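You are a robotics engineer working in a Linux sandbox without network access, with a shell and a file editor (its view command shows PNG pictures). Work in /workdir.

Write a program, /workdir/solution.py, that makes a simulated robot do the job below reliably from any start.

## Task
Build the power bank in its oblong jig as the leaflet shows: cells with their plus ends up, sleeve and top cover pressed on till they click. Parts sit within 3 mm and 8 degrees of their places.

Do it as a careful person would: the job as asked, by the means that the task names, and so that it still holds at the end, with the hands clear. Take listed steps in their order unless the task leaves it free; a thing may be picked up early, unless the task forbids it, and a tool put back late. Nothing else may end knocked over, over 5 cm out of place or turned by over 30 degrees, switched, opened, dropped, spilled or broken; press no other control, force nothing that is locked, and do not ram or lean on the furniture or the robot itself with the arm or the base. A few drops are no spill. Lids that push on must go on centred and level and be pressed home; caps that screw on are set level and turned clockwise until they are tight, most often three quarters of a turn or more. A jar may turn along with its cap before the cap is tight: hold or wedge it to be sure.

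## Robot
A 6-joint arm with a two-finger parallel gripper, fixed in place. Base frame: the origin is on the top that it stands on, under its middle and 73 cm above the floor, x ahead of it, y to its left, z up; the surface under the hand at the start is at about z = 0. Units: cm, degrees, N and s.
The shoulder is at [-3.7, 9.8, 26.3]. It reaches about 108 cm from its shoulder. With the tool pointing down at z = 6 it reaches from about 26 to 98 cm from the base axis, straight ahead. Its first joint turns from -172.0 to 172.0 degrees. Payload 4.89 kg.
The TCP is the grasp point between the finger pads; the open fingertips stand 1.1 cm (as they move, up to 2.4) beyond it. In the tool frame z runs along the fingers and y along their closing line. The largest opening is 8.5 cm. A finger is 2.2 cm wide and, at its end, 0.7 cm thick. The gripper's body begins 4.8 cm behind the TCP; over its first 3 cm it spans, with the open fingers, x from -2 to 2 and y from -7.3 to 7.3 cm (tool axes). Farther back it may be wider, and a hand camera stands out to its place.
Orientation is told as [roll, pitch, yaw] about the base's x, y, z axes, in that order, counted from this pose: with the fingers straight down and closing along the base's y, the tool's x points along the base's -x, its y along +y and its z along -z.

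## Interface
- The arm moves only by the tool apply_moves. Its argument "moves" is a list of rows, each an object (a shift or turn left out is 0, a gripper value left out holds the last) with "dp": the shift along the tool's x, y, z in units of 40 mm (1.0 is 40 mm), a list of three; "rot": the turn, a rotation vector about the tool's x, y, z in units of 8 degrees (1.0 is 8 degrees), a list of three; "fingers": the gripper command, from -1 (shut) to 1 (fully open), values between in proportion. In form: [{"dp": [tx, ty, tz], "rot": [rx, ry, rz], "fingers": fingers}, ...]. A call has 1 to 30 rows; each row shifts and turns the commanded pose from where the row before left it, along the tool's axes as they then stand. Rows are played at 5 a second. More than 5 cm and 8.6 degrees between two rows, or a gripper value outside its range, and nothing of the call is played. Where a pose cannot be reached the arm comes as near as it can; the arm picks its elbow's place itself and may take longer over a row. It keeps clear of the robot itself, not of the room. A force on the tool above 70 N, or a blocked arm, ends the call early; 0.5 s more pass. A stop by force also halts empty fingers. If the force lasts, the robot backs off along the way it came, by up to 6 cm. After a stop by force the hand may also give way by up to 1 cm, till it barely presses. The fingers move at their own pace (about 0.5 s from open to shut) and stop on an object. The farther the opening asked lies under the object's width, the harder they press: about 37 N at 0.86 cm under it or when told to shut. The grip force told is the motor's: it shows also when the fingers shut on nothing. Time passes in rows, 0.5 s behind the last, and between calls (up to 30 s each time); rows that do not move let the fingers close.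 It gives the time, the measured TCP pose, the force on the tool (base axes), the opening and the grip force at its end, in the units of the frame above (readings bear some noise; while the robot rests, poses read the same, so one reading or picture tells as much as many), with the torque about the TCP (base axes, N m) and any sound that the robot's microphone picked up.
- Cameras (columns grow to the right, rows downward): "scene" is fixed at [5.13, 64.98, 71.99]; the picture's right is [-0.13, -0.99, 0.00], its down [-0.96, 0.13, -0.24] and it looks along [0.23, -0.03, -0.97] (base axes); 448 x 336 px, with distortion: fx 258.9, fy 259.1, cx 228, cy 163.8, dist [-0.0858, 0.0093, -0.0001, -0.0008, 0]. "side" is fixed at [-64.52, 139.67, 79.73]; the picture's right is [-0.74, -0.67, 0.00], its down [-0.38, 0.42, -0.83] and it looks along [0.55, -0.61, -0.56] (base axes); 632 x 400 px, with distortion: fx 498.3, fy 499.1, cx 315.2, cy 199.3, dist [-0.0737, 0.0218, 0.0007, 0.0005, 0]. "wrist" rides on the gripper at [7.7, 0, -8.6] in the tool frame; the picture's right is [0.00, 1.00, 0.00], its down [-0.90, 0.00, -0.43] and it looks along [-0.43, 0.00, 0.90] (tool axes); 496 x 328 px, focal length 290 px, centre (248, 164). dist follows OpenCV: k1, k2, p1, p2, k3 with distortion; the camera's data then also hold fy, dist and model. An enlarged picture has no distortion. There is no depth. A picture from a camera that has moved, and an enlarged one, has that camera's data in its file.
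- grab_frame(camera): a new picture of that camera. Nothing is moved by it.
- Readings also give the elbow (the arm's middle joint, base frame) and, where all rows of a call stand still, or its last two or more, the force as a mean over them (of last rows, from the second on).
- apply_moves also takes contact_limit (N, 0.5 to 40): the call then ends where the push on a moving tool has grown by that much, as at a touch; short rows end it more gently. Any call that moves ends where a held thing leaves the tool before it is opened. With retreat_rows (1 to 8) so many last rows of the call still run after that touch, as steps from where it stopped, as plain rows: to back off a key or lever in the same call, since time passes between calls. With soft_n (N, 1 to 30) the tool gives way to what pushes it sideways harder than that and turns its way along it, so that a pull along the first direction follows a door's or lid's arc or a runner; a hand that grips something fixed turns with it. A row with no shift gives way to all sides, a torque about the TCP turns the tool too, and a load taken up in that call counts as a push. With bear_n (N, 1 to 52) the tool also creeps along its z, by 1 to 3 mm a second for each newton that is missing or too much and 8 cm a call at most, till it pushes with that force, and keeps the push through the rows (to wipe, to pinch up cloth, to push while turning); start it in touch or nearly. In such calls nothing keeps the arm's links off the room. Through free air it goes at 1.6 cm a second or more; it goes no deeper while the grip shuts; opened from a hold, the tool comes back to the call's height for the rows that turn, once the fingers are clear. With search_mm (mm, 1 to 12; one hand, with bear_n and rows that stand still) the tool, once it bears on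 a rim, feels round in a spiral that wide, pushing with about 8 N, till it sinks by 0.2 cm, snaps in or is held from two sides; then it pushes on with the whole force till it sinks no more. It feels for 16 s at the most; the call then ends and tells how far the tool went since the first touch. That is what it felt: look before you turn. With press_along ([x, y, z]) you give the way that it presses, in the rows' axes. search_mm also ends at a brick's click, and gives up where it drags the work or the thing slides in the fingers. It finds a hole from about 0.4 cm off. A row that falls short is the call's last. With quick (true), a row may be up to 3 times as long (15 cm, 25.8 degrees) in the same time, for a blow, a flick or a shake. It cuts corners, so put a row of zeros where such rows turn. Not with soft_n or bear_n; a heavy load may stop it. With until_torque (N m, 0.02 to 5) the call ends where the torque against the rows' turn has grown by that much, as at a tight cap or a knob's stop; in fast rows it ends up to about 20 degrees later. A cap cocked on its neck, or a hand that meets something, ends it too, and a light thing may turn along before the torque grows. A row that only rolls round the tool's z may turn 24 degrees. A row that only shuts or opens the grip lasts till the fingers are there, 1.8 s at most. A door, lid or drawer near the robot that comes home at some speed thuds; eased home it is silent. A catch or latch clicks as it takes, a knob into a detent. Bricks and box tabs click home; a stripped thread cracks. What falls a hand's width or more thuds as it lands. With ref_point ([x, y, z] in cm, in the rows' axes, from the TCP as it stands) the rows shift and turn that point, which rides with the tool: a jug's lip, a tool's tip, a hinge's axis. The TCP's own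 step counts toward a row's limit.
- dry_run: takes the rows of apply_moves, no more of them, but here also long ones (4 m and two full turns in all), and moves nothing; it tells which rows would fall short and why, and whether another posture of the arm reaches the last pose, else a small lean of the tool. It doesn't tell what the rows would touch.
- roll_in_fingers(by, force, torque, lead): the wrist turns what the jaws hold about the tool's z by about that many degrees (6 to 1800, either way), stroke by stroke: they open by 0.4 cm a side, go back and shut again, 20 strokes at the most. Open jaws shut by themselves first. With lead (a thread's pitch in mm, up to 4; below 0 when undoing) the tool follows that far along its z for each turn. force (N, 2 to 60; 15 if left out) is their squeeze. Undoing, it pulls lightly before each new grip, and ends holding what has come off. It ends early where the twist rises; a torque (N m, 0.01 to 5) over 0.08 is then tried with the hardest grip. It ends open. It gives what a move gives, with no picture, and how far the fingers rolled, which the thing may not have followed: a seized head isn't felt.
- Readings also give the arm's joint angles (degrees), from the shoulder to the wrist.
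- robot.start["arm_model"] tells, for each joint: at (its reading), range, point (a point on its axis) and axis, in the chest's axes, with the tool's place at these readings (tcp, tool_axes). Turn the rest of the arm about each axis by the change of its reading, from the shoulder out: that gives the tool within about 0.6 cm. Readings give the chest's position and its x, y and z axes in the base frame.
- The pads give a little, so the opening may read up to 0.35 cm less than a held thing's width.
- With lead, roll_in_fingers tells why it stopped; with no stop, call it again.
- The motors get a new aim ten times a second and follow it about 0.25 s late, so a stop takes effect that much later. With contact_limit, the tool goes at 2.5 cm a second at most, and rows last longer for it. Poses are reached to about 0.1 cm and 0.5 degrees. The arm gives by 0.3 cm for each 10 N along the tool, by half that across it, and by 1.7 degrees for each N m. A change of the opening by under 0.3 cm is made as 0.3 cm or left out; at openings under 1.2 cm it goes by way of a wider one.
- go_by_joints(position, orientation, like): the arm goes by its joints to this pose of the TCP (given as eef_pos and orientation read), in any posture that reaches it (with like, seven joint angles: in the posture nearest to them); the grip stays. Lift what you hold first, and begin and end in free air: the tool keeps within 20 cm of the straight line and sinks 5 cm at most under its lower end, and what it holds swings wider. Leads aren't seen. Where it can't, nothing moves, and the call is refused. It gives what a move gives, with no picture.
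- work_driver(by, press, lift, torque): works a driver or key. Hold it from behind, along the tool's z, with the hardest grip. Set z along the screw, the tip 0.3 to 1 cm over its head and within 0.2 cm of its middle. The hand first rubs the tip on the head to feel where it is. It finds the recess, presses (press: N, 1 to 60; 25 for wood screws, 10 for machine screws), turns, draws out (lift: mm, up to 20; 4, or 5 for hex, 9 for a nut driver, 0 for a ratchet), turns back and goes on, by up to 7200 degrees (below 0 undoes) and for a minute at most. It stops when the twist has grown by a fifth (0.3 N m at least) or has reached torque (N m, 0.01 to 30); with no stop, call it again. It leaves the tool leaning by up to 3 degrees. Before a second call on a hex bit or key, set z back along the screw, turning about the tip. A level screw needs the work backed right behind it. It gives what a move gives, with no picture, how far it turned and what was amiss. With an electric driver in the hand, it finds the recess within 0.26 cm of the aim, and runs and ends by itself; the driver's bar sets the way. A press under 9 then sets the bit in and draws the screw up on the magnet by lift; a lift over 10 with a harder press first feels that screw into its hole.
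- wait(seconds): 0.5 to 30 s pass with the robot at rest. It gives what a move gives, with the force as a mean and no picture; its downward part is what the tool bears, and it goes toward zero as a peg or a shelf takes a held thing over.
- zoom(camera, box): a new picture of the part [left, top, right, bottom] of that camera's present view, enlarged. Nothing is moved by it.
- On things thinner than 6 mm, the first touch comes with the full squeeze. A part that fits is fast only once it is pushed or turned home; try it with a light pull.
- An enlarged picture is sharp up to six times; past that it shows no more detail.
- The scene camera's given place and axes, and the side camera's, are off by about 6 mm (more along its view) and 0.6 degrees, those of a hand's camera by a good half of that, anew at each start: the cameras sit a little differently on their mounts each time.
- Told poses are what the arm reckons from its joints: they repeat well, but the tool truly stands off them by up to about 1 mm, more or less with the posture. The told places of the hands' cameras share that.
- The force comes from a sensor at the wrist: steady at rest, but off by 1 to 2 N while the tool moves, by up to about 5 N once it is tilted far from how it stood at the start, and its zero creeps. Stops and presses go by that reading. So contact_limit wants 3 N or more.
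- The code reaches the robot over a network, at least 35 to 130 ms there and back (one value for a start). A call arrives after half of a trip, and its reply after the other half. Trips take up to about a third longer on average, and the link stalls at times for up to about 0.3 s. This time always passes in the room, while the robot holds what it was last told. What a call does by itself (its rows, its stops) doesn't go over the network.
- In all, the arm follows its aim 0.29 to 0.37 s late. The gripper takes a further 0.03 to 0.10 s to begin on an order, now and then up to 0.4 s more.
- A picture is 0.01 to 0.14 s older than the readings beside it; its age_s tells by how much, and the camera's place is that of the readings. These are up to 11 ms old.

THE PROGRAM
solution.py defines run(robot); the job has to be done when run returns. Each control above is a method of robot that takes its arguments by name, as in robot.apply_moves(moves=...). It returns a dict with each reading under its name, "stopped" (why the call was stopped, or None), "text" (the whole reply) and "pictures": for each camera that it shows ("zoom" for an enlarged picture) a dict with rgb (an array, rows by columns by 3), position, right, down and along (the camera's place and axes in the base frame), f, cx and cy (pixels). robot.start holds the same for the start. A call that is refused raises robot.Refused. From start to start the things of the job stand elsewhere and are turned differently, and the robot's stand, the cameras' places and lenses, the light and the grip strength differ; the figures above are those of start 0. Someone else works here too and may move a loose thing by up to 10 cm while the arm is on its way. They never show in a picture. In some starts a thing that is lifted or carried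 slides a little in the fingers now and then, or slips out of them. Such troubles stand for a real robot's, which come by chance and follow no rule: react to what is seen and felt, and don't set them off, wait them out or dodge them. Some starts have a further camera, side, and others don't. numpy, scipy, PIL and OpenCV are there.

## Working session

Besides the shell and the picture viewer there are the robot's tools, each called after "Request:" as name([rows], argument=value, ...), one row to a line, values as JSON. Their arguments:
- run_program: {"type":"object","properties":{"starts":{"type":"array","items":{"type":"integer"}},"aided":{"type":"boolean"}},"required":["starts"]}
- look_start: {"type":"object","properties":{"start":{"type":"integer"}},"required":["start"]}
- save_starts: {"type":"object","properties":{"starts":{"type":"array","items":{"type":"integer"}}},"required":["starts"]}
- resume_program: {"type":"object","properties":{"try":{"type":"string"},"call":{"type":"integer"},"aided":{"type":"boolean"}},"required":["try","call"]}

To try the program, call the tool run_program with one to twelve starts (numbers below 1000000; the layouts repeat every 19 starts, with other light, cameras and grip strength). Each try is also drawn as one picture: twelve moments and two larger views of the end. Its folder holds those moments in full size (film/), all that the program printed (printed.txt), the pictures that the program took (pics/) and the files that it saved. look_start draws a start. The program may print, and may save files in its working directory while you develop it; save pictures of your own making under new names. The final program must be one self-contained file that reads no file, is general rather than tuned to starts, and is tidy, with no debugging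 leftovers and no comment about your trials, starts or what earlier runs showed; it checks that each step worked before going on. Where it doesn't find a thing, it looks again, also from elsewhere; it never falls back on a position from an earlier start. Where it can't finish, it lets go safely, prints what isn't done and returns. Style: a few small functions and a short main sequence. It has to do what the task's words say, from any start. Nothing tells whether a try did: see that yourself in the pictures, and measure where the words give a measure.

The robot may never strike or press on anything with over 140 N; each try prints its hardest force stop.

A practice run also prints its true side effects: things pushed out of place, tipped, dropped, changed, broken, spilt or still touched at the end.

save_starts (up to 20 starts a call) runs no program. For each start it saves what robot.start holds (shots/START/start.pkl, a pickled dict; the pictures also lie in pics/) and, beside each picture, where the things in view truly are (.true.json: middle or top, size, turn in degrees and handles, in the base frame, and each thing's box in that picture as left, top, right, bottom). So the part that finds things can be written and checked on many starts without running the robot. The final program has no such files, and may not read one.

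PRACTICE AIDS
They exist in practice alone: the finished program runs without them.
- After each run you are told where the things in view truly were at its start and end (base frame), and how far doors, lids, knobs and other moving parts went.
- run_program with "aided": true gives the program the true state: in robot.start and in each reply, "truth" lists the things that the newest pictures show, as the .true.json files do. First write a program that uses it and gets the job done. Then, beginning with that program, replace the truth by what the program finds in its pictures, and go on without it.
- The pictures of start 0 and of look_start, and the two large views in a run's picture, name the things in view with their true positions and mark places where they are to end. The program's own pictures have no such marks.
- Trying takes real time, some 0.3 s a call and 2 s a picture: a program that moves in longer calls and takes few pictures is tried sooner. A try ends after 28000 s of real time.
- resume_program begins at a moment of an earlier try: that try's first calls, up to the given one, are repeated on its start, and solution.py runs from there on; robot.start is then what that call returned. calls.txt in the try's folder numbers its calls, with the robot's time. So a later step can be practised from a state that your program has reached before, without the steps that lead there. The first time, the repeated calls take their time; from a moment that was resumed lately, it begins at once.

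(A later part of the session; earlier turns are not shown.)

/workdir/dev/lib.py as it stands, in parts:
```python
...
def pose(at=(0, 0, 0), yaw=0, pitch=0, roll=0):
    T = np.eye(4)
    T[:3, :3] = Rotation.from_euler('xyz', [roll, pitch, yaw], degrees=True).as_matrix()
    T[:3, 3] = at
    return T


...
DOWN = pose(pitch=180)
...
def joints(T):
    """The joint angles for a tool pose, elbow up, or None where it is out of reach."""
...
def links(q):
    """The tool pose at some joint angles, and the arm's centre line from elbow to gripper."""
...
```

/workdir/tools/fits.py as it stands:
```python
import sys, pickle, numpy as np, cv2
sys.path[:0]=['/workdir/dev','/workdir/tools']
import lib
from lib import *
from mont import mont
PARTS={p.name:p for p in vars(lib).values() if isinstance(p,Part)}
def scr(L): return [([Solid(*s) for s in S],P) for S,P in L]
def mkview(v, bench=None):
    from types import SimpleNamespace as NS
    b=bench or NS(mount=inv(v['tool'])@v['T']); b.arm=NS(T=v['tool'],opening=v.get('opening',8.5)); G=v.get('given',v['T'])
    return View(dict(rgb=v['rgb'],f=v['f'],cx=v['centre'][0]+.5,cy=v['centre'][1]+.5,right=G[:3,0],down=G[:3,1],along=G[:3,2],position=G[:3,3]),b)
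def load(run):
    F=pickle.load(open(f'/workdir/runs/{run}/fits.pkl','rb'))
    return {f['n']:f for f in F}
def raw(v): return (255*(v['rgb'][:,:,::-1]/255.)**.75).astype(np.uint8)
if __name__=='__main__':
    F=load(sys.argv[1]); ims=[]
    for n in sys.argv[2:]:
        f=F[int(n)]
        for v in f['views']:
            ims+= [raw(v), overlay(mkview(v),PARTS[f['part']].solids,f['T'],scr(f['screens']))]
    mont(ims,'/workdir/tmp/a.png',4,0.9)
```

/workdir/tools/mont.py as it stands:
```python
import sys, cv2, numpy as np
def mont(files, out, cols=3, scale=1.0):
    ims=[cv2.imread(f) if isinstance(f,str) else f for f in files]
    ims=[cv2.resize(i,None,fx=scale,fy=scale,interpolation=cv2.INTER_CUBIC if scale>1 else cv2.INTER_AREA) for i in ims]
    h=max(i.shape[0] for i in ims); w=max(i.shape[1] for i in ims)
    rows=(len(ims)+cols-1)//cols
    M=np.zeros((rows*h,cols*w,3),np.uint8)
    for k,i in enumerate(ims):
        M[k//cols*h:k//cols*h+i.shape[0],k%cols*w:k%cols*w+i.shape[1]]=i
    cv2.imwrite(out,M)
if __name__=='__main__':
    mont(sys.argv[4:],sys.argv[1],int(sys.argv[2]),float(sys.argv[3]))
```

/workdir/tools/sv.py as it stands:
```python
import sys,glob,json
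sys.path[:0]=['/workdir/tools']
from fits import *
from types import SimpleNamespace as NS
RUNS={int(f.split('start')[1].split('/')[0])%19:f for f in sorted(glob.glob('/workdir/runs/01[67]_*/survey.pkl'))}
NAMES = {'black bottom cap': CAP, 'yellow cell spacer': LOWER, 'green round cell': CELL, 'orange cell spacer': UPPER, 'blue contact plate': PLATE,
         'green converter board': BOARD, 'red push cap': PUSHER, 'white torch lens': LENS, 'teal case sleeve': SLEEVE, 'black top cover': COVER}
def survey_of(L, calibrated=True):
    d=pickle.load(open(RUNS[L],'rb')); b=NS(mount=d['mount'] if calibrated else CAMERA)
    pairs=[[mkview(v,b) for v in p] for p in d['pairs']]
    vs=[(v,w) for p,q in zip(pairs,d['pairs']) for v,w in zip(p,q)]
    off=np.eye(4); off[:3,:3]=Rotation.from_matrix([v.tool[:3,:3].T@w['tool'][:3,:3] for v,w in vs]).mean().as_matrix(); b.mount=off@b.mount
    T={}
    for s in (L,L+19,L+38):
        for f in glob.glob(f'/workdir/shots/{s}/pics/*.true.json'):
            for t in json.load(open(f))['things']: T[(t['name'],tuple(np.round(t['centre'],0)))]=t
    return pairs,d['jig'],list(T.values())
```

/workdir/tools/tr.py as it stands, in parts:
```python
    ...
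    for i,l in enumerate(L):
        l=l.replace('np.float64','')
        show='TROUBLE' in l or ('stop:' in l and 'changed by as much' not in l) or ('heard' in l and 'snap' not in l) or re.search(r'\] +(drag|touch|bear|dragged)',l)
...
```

View /workdir/runs/020_start7/film.png

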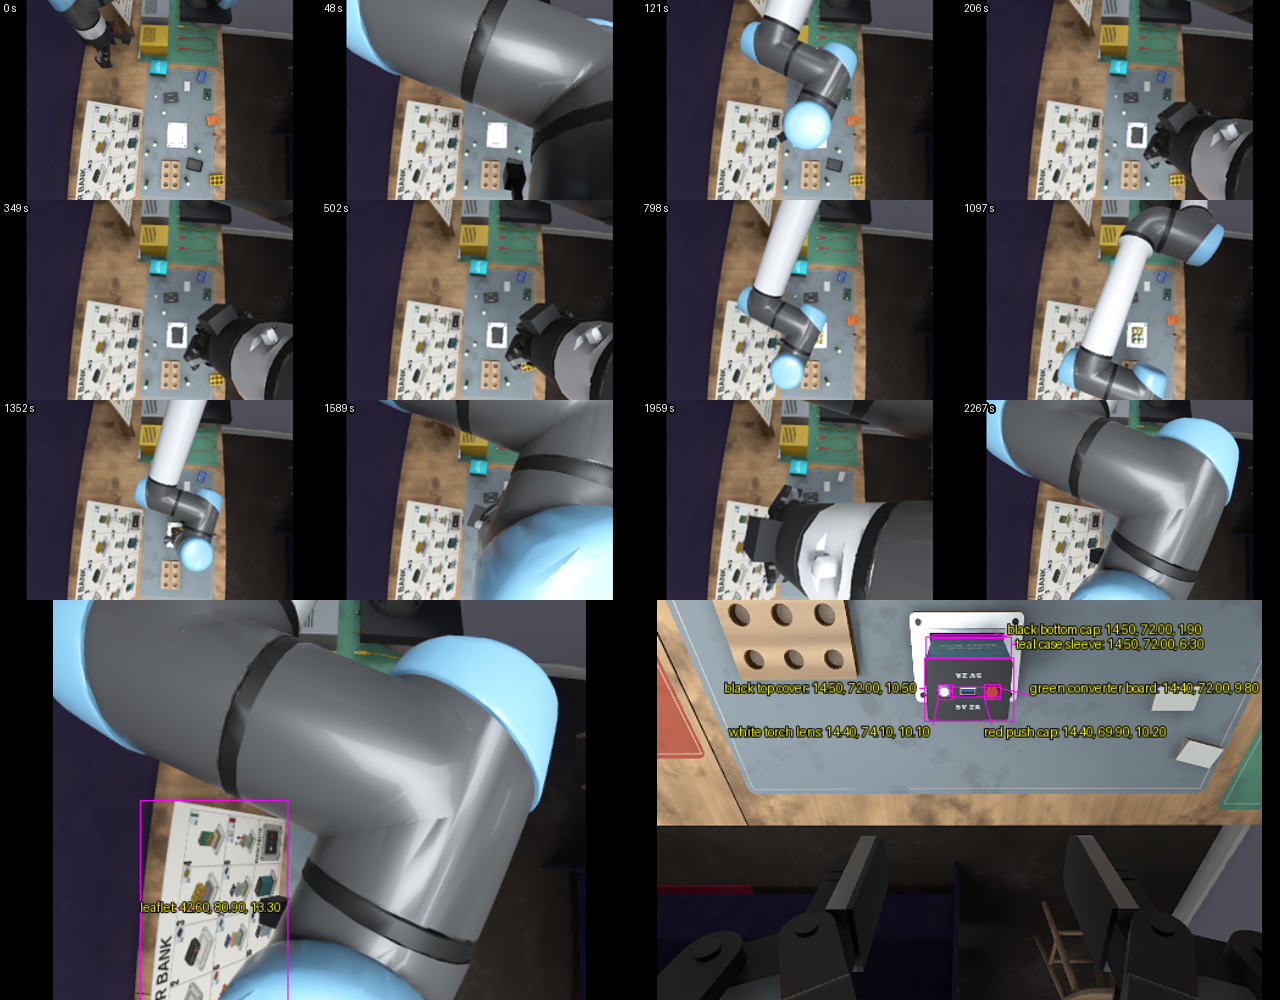

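```bash
cd /workdir && cat > tmp/t21.py <<'E'
import sys,glob,os; sys.path[:0]=['/workdir/tools']
from sv import *
T=pose((28.98,38.15,8.64),169,-22.9,2)@DOWN
q=joints(T); print(q.round(1)); print(links(q)[1].round(1))
S=pickle.load(open('/workdir/runs/020_start7/surveys.pkl','rb'))
print(len(S)); s=S[-1]; F=s['fixtures']; print(s['stack'][0])
wall=F[F[:,2]>60]; print(wall[:,:2].min(0),wall[:,:2].max(0))
b=NS(mount=s['mount']); ims=[np.clip(raw(p[0]),0,255) for p in S[0]['pairs']]
mont([cv2.resize(i,(496,328)) for i in ims]+[cv2.imread(f) for f in sorted(glob.glob('/workdir/shots/7/pics/*.png'))],'/workdir/tmp/a.png',4,0.9)
E
python3 tmp/t21.py; ls shots/7/pics shots/26/pics shots/45/pics
```

```text
[  33.2   21.   123.6  126.3   75.8 -138.5]
[[18.7  8.3 66. ]
 [37.8 20.8 34. ]
 [30.4 32.  34. ]
 [38.4 37.2 30.9]
 [33.6 37.7 19.7]]
12
('jig', array([[-9.60639387e-04,  9.99999539e-01,  2.15833590e-13,
         1.45974825e+01],
       [-9.99999539e-01, -9.60639387e-04,  7.48433903e-15,
         7.19646066e+01],
       [ 7.69167383e-15, -2.15826301e-13,  1.00000000e+00,
        -5.39215115e-02],
       [ 0.00000000e+00,  0.00000000e+00,  0.00000000e+00,
         1.00000000e+00]]))
[50.510155   3.5146782] [ 51.309727 141.51236 ]
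shots/26/pics:
000_scene.json
000_scene.png
000_scene.true.json
000_side.json
000_side.png
000_side.true.json
000_wrist.json
000_wrist.png
000_wrist.true.json

shots/45/pics:
000_scene.json
000_scene.png
000_scene.true.json
000_side.json
000_side.png
000_side.true.json
000_wrist.json
000_wrist.png
000_wrist.true.json

shots/7/pics:
000_scene.json
000_scene.png
000_scene.true.json
000_side.json
000_side.png
000_side.true.json
000_wrist.json
000_wrist.png
000_wrist.true.json
```

View /workdir/tmp/a.png

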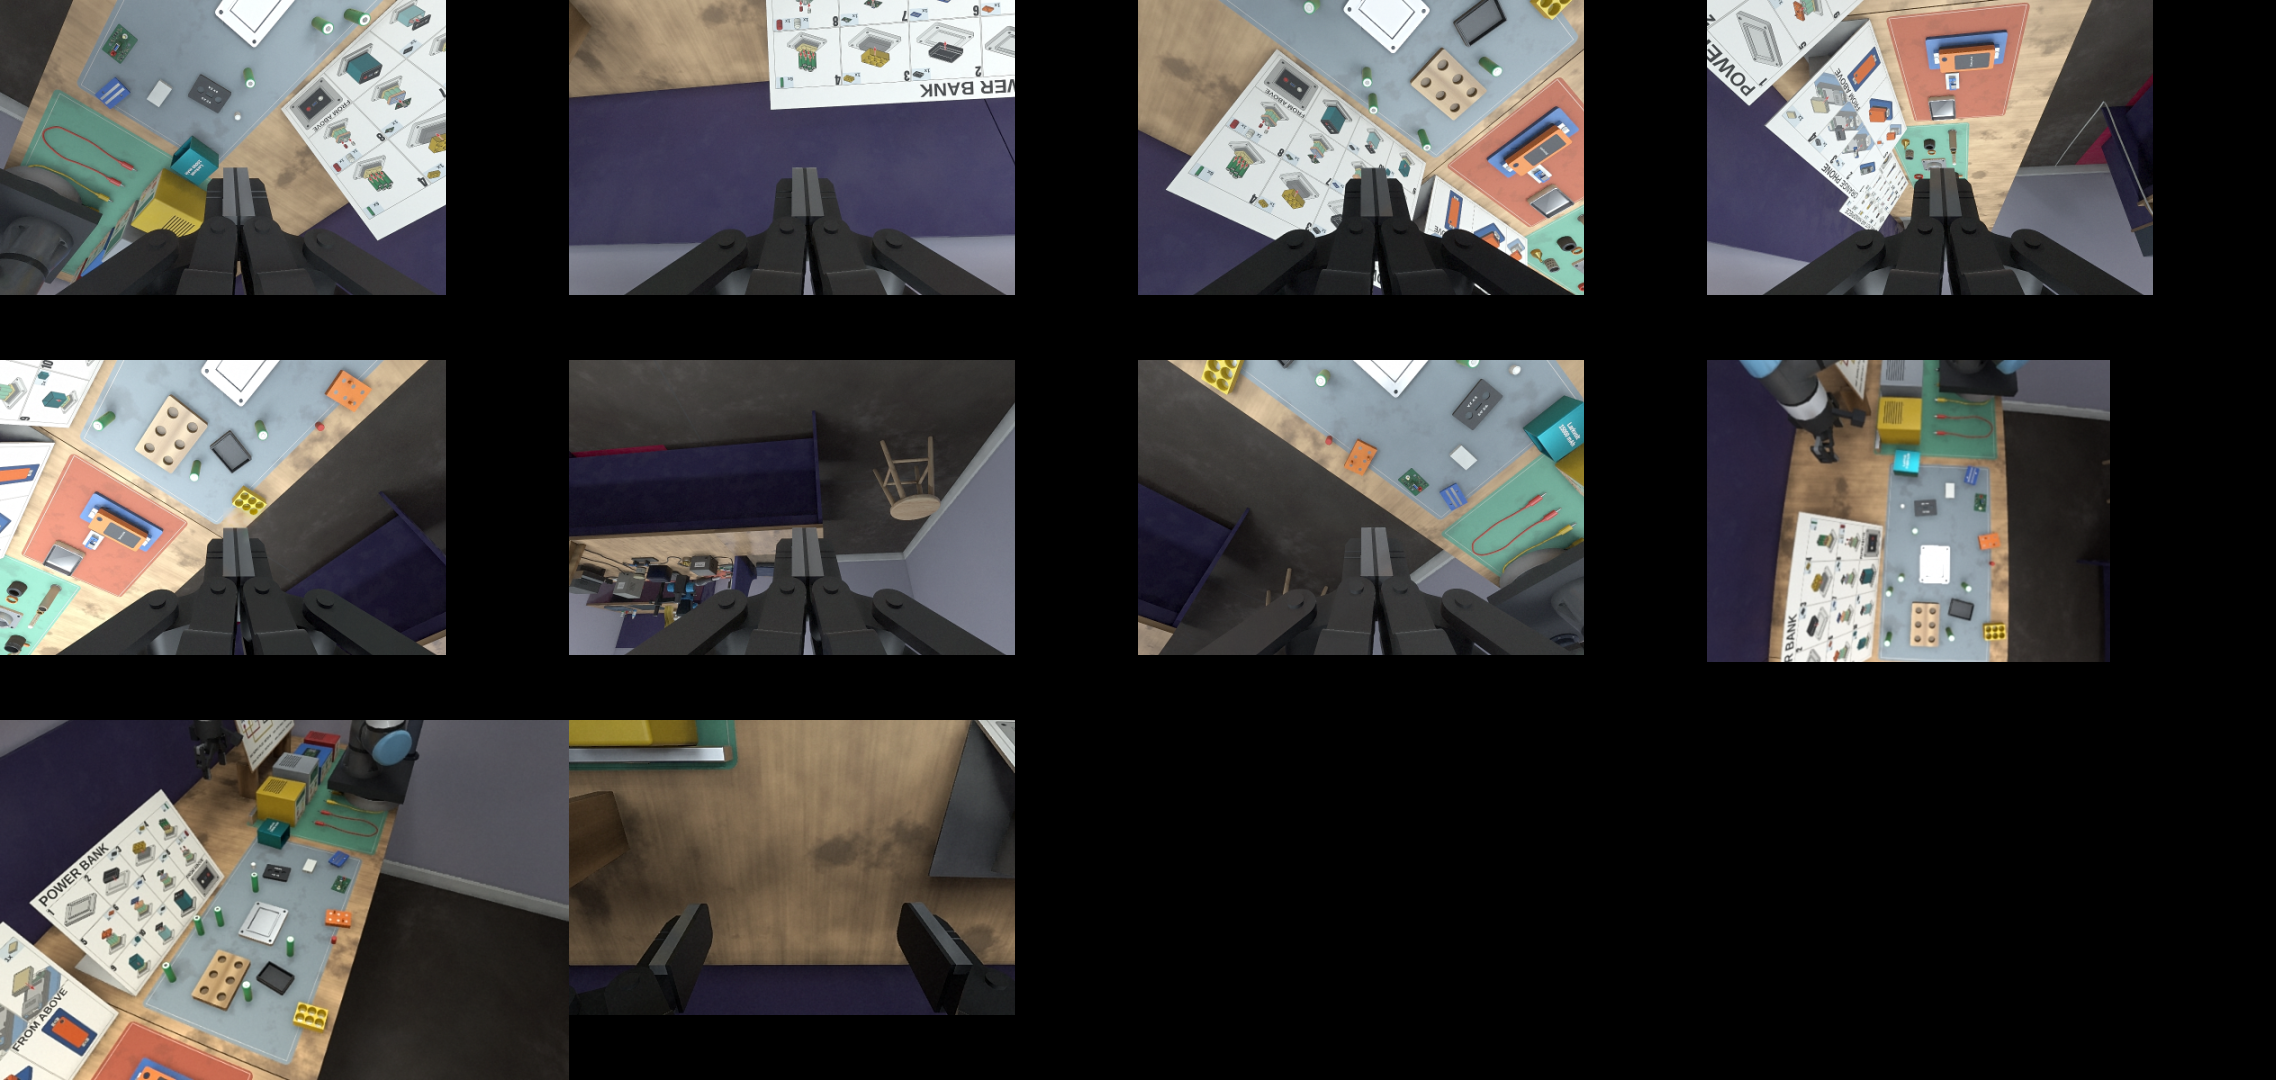

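```bash
cd /workdir && cat > tmp/t22.py <<'E'
import sys,glob,os; sys.path[:0]=['/workdir/tools']
from sv import *
ims=[]
for L in range(19):
    f=[p for s in (L,L+19,L+38) for p in glob.glob(f'/workdir/shots/{s}/pics/000_side.png')] or glob.glob(f'/workdir/shots/{L}/pics/000_scene.png')
    im=cv2.resize(cv2.imread(f[0]),(560,360)); im=(255*(im/255.)**.7).astype(np.uint8); cv2.putText(im,str(L),(5,30),0,1,(0,255,255),2); ims.append(im)
ims.append(ims[0]*0)
cv2.imwrite('/workdir/tmp/a.png',np.vstack([np.hstack(ims[i:i+4]) for i in range(0,20,4)]))
E
python3 tmp/t22.py
```

```text
(no output)
```

View /workdir/tmp/a.png

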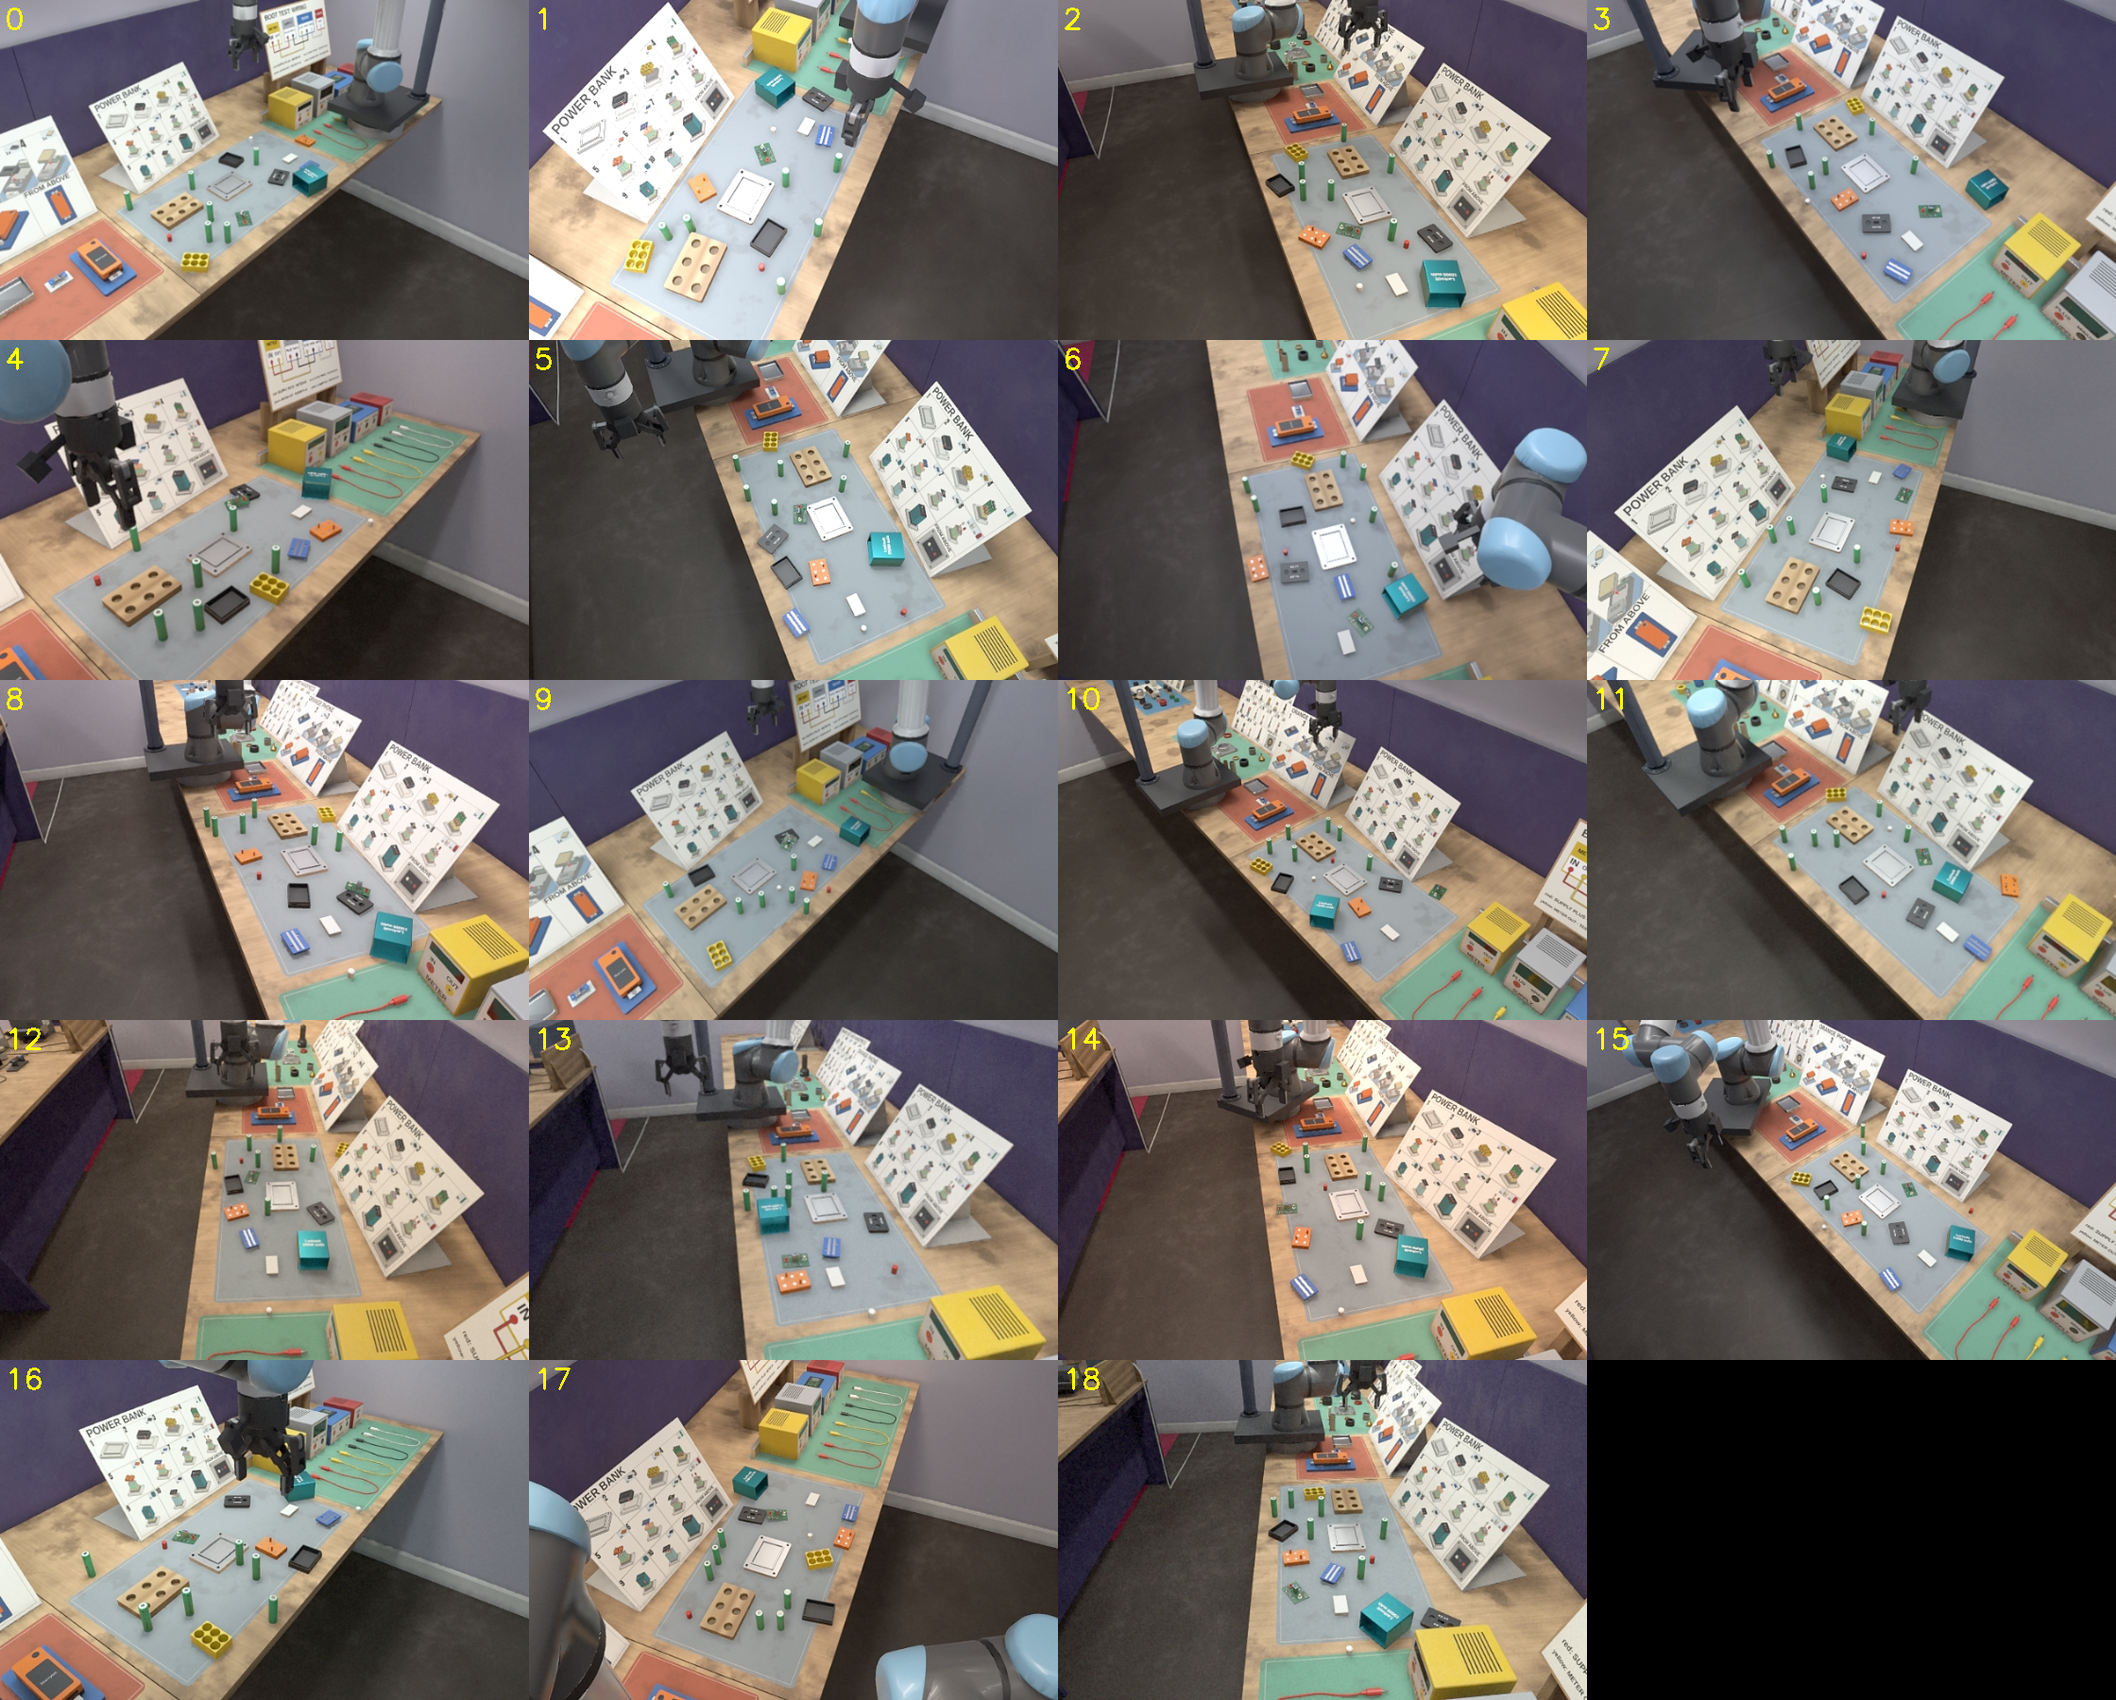

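```bash
cd /workdir && sed -n '68,82p;100,110p;180,205p' runs/020_start12/log.txt | sed 's/np.float64//g' | cut -c1-200 | sed 's/stopped in row [0-9]*: the force on the tool changed by as much as was asked.*/touch/'; grep -h "PUT yellow\|PUT cell" runs/0[12]*/log.txt | awk '{print}' | cut -c9-100 | grep -v "PUT cell" | head -60; python3 tools/fits.py 020_start7 26 27 46 74 75
```

```text
[  362] pick bottom cap [61.7, -6.15, 2.64, 9.53, -0.0, 0.0] 5.4
[  365] fit044 pre bottom cap [61.69, -6.15, -0.02, 9.53, -0.0, 0.0] sup 0.95 d [-0.01, -0.0, 0.0, 0.0, -0.0, 0.01]
[  366]   grip 5.4 5.4 [0.8, 0.5, -0.3]
[  369] fit045 hand bottom cap [68.03, 14.45, 3.65, -0.46, -0.03, 0.22] sup 0.8 d [-0.06, -0.04, 0.06, -0.08, -0.03, -0.29]
[  369]   in hand [0.06, -0.03, -0.06, 0.08, -0.03, 0.29] [(0.7952755905511811), (0.804177545691906), (0.8015665796344648)] 5.4
[  370]    stop: touch
[  370]   PUT bottom cap [-0.01, 0.02, 0.08, 0.02, -0.13, -0.08] [0.5, 0.3, -0.2] False
[  379] fit046 refine bottom cap [68.07, 14.52, 1.01, -0.03, -0.0, -0.0] sup 0.92 d [0.03, -0.0, -0.02, -0.02, 0.13, 0.03]
[  379] PLACED bottom cap True [0.03, 0.01, -0.02, -0.0, -0.0, -0.06] [0.03, 0.01, 0.98, -0.06, -0.0, -0.0]
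[  388] fit047 refine yellow spacer [46.27, 38.81, 0.01, 154.08, 0.0, -0.0] sup 0.96 d [-0.18, 0.13, 0.31, -0.0, -0.0, 0.26]
[  388] pick yellow spacer [46.27, 38.81, 3.81, -25.92, -0.0, 0.0] 4.5
[  391] fit048 pre yellow spacer [46.26, 38.83, 0.01, 154.07, 0.0, -0.0] sup 0.94 d [0.02, -0.01, 0.0, 0.0, 0.0, -0.02]
[  393]   grip 4.51 4.5 [1.0, 0.2, 0.2]
[  394] TROUBLE there is no free way
[  405]    stop: touch
[  479] fit063 refine yellow spacer [45.98, 34.43, 0.0, -146.18, -0.0, -0.0] sup 0.97 d [0.04, 0.17, 0.19, -0.0, 0.0, -0.29]
[  479] pick yellow spacer [45.98, 34.43, 3.8, 33.82, 0.0, 0.0] 4.5
[  482] fit064 pre yellow spacer [45.97, 34.44, 0.0, -146.13, -0.0, -0.0] sup 0.96 d [0.0, -0.02, 0.0, 0.0, -0.0, 0.05]
[  483]   grip 4.48 4.5 [0.8, 0.4, 0.1]
[  488] fit065 hand yellow spacer [68.17, 14.5, 4.83, -179.87, 0.25, 0.02] sup 0.96 d [0.0, 0.01, 0.01, 0.02, 0.15, -0.1]
[  488]   in hand [0.01, -0.01, -0.01, 0.02, -0.15, 0.1] [(0.9606741573033708), (0.9608938547486033), (0.9601139601139601)] 4.48
[  491]    stop: touch
[  491]   PUT yellow spacer [-0.04, -0.0, -0.02, -0.08, 0.05, 0.06] [0.5, 0.4, 1.6] False
[  498] fit066 refine yellow spacer [68.08, 14.53, 1.45, -179.88, -0.0, -0.0] sup 0.96 d [0.02, -0.01, 0.02, 0.08, -0.05, 0.09]
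[  498] PLACED yellow spacer True [-0.02, -0.01, 0.02, -0.0, -0.0, 0.15] [0.04, 0.02, 1.42, -179.9, -0.0, -0.0]
[  504] fit067 refine cell [75.01, 9.74, 0.04, 149.58, 0.0, 0.0] sup 0.86 d [-0.03, -0.05, -0.15, -0.0, 0.0, 38.46]
[  714] fit096 pre contact plate [84.47, 4.27, 1.02, 18.47, -0.0, -0.0] sup 1.0 d [-0.04, 0.02, 0.0, -0.0, -0.0, -0.01]
[  715]   grip 4.13 4.1 [-0.3, 0.6, 0.3]
[  717]    slipped [67.91, 14.43, 13.71, 0.3, -0.3, 0.2] 0.0 stopped in row 12: the held thing left the tool; the commanded pose is now the measured one
[  717] TROUBLE a part has slipped out of the fingers
[  762] fit097 refine sleeve [86.28, 20.76, 2.79, 87.22, -0.0, 90.0] sup 0.92 d [-0.01, 0.02, -0.02, 0.0, 0.01, 0.0]
[  763] fit098 refine top cover [75.78, 25.34, 0.28, 25.49, -1.65, 2.5] sup 0.98 d [-0.02, -0.01, 0.05, -0.1, 0.85, 0.06]
[  763] fit099 refine lens [105.36, 8.71, 0.26, -168.62, 0.0, -0.0] sup 0.8 d [0.02, -0.02, 0.02, 0.0, -0.0, -47.9]
[  764] fit100 refine push cap [50.66, 1.8, 0.34, 11.37, 0.0, -0.0] sup 0.91 d [0.02, 0.0, 0.02, 0.0, 0.0, -3.06]
[  766] fit101 refine board [58.38, 5.42, 0.4, 164.64, 0.0, 0.0] sup 0.92 d [-0.01, -0.01, 0.01, -0.0, 0.0, -0.26]
[  766] missing ['contact plate']
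[  766]   clumps [(94, [105.2, 21.3, 0.8]), (86, [71.9, 16.8, 8.5]), (27, [113.1, 6.9, 1.4]), (10, [105.3, 5.8, 0.8]), (8, [85.8, 20.1, 6.0]), (3, [102.0, 7.8, 0.8])]
[  878]   search contact plate 229 [(28, (0.65), 167), (28, (0.65), 167), (26, (0.64), 167), (0, (0.25), 13), (0, (0.35), 15), (0, (0.88), 50)]
[  878]   stray contact plate 0.27 [103.95, 22.76, 0.46, -90.86, -1.2, -167.05]
[  925]   search contact plate 31 [(266, (0.98), 0), (266, (0.98), 0), (266, (0.98), 0), (265, (0.98), 0), (265, (0.98), 0), (265, (0.98), 0)]
[  925]   stray contact plate 0.87 [70.65, 16.14, 8.46, 10.18, 0.25, 0.2]
[  967]   search contact plate 31 [(278, (0.97), 0), (278, (0.97), 0), (278, (0.97), 0), (277, (0.97), 0), (277, (0.97), 0), (277, (0.97), 0)]
[  969] fit102 refine contact plate [70.67, 16.15, 8.32, 10.24, -0.0, 0.0] sup 0.97 d [-0.0, -0.0, 0.0, -0.35, 0.14, 0.04]
[  980] fit103 refine contact plate [70.68, 16.14, 8.31, 10.24, -0.0, 0.0] sup 0.97 d [0.01, -0.01, -0.01, 0.0, 0.0, -0.0]
[  982] rearrange contact plate [70.05, 0.51, 0.0, 0.0, 0.0, 0.0] [69.65, 0.51, 2.28, 0.0, -35.0, 0.0]
[  982] pick contact plate [70.29, 16.07, 10.59, 10.24, -35.0, 0.0] 4.1
[  985] fit104 pre contact plate [70.64, 16.15, 8.31, 10.32, -0.0, 0.0] sup 0.99 d [-0.03, 0.02, -0.0, 0.0, 0.0, 0.08]
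[  987]   grip 4.08 4.1 [0.4, -1.7, 0.9]
[  990] fit105 hand contact plate [70.24, 0.48, 2.48, 0.58, 8.53, 1.03] sup 0.96 d [0.11, -0.03, -0.06, 1.08, 8.54, 0.23]
[  990]   in hand [-0.37, -0.07, 0.3, -1.03, 8.53, 0.43] [(0.4523076923076923), (0.9597523219814241), (0.9597523219814241)] 4.08
[  992]    stop: touch
[  992]   PUT contact plate [-0.01, -0.05, 0.13, 0.01, 0.03, 0.0] [-0.6, -1.1, -0.2] False
  PUT yellow spacer [0.03, 0.02, -0.01, 0.14, 0.03, 0.09] [-0.7, 0.7, -0.3] False
  PUT yellow spacer [0.01, -0.01, -0.01, 0.12, 0.04, -0.08] [-0.1, 0.4, 1.8] False
  PUT yellow spacer [0.06, 0.02, -0.03, 0.1, 0.01, 0.25] [-0.3, -0.4, 0.8] False
  PUT yellow spacer [0.03, -0.04, 0.01, -0.15, 0.01, 0.15] [-2.1, 0.7, 0.2] False
  PUT yellow spacer [0.06, -0.0, 0.02, 0.13, 0.02, -0.2] [-0.4, 0.3, 0.2] False
  PUT yellow spacer [0.03, 0.05, -0.02, 0.07, -0.2, 0.02] [0.1, -1.1, 0.7] False
  PUT yellow spacer [-0.04, 0.04, -0.06, 0.02, 0.1, 0.17] [0.7, 0.0, 1.3] False
  PUT yellow spacer [-0.02, -0.05, 0.51, 0.08, -0.21, 0.03] [0.7, 0.3, 0.4] False
  PUT yellow spacer [-0.05, 0.03, -0.01, 0.08, 0.09, 0.13] [-0.4, -0.2, 1.6] False
  PUT yellow spacer [-0.03, -0.01, -0.02, 0.05, 0.3, 0.13] [-0.3, -0.1, 0.9] False
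  PUT yellow spacer [-0.05, 0.04, -0.02, 0.16, 0.07, -0.03] [0.1, -0.2, 1.3] False
  PUT yellow spacer [-0.05, 0.02, 0.01, 0.06, -0.08, -0.02] [0.5, 0.5, 1.3] False
  PUT yellow spacer [-0.03, -0.02, 0.03, 0.17, 0.11, -0.02] [0.0, -0.3, 0.8] False
  PUT yellow spacer [-0.1, -0.01, -0.02, 0.21, 0.18, -0.14] [0.3, 0.2, 0.7] False
  PUT yellow spacer [0.01, -0.03, -0.03, -0.0, -0.16, 0.04] [0.7, -0.5, 1.1] False
  PUT yellow spacer [0.08, -0.03, 0.01, -0.09, -0.09, 0.03] [0.1, -0.5, 0.9] False
  PUT yellow spacer [0.03, -0.01, 0.02, -0.0, 0.1, -0.0] [1.0, 1.1, 1.3] False
  PUT yellow spacer [-0.04, -0.0, -0.02, -0.08, 0.05, 0.06] [0.5, 0.4, 1.6] False
  PUT yellow spacer [0.04, -0.05, 0.03, -0.02, 0.09, -0.11] [-0.4, 0.3, 1.3] False
  PUT yellow spacer [0.06, -0.05, -0.05, -0.02, 0.04, -0.07] [0.7, 0.8, 2.1] False
  PUT yellow spacer [-0.07, -0.09, 0.48, 0.05, 0.06, -0.18] [-0.4, 0.3, 0.6] False
  PUT yellow spacer [-0.03, 0.03, 0.55, 0.44, -0.44, 0.02] [-0.1, -0.2, 1.5] False
  PUT yellow spacer [-0.02, -0.0, 0.48, 0.11, 0.07, 0.11] [0.0, 1.1, 1.1] False
  PUT yellow spacer [-0.07, -0.02, 0.01, -0.09, -0.03, 0.11] [0.5, 0.3, 0.9] False
  PUT yellow spacer [-0.01, 0.07, -0.05, 0.16, 0.02, -0.04] [-0.7, 0.4, 1.6] False
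  PUT yellow spacer [0.01, 0.01, 0.56, -0.08, 0.03, 0.12] [-0.3, -0.1, 1.5] False
  PUT yellow spacer [-0.03, 0.02, 0.6, 0.02, -0.07, -0.08] [0.5, -0.5, 0.9] False
  PUT yellow spacer [-0.02, -0.03, 0.6, 0.05, -0.01, -0.1] [-0.5, -0.6, 1.9] False
  PUT yellow spacer [-0.01, -0.0, -0.0, 0.05, -0.01, -0.2] [0.1, 0.4, 2.6] False
  PUT yellow spacer [0.01, 0.04, 0.52, 0.11, -0.05, 0.22] [0.0, -0.3, -0.9] False
  PUT yellow spacer [-0.02, -0.04, -0.02, 0.11, -0.05, 0.12] [-0.1, -0.7, 1.3] False
  PUT yellow spacer [-0.05, -0.01, 0.04, -0.12, 0.12, 0.05] [0.2, -0.4, 0.6] False
  PUT yellow spacer [-0.05, -0.01, -0.02, -0.12, 0.2, -0.09] [-0.5, 0.3, 0.8] FalseTraceback (most recent call last):
  File "/workdir/tools/fits.py", line 19, in <module>
    f=F[int(n)]
      ~^^^^^^^^
KeyError: 74
```

View /workdir/tmp/a.png

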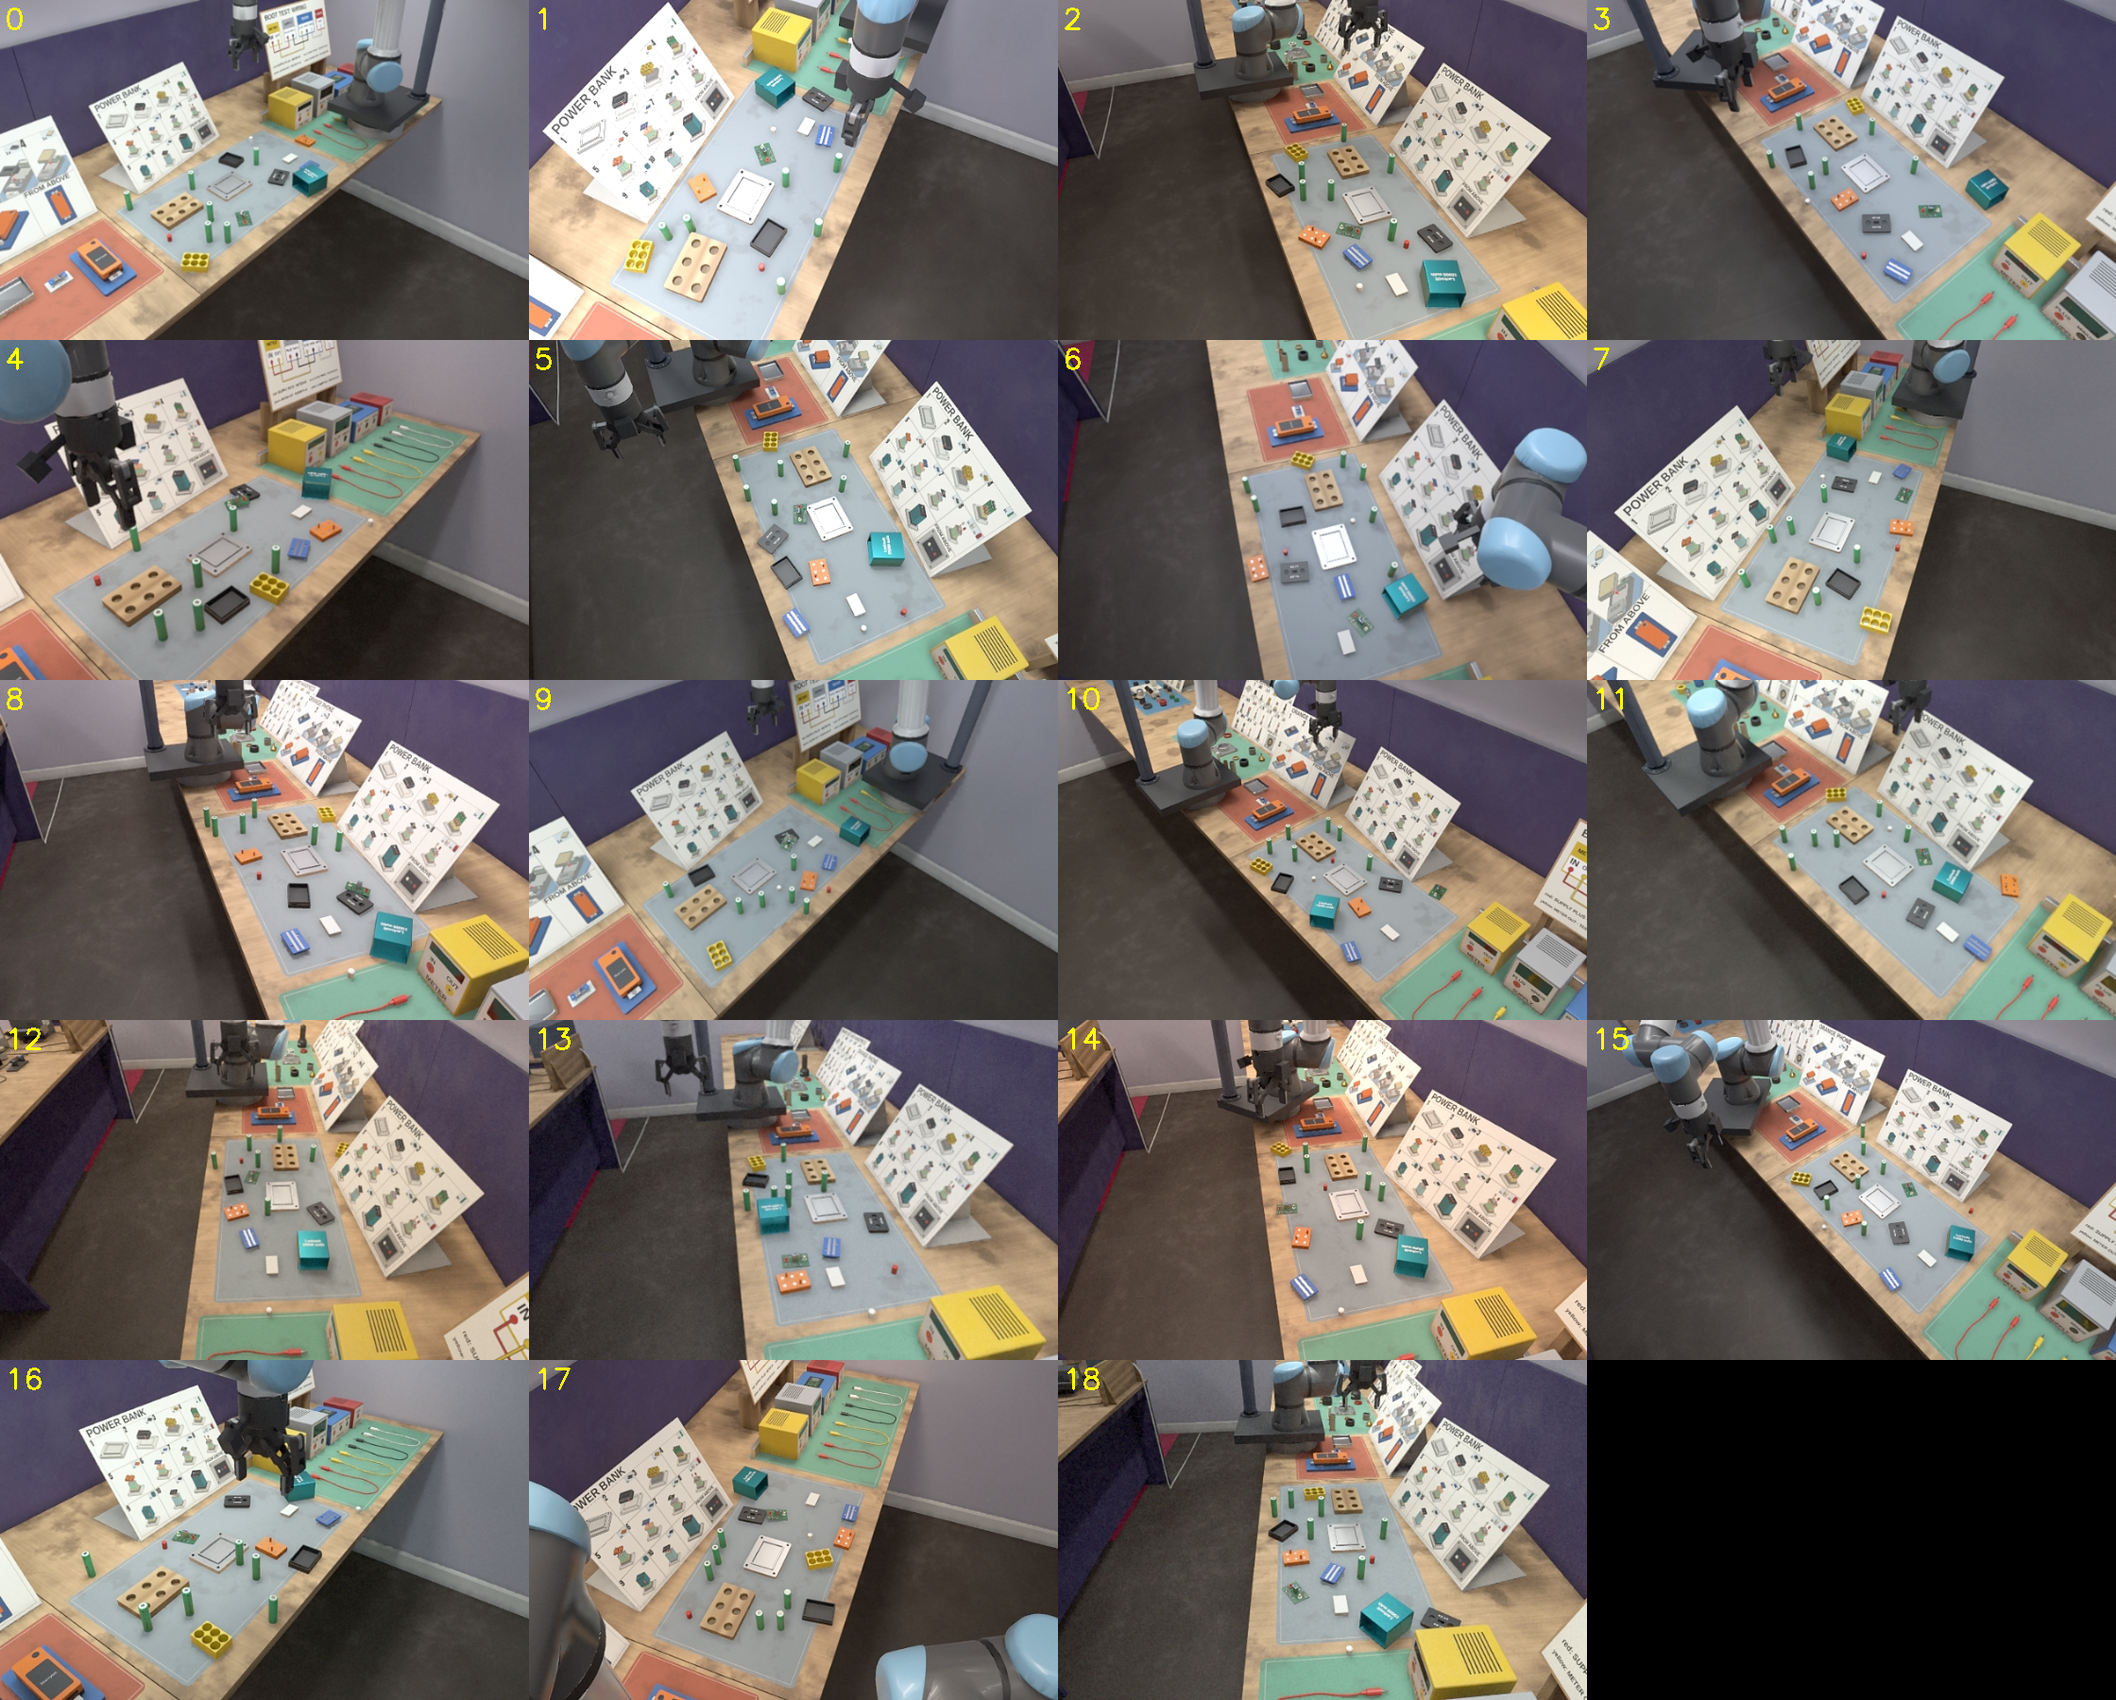

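```bash
cd /workdir && python3 tools/fits.py 020_start7 27 46 && python3 -c "
import cv2; i=cv2.imread('/workdir/tmp/a.png'); print(i.shape)"
```

```text
(590, 1784, 3)
```

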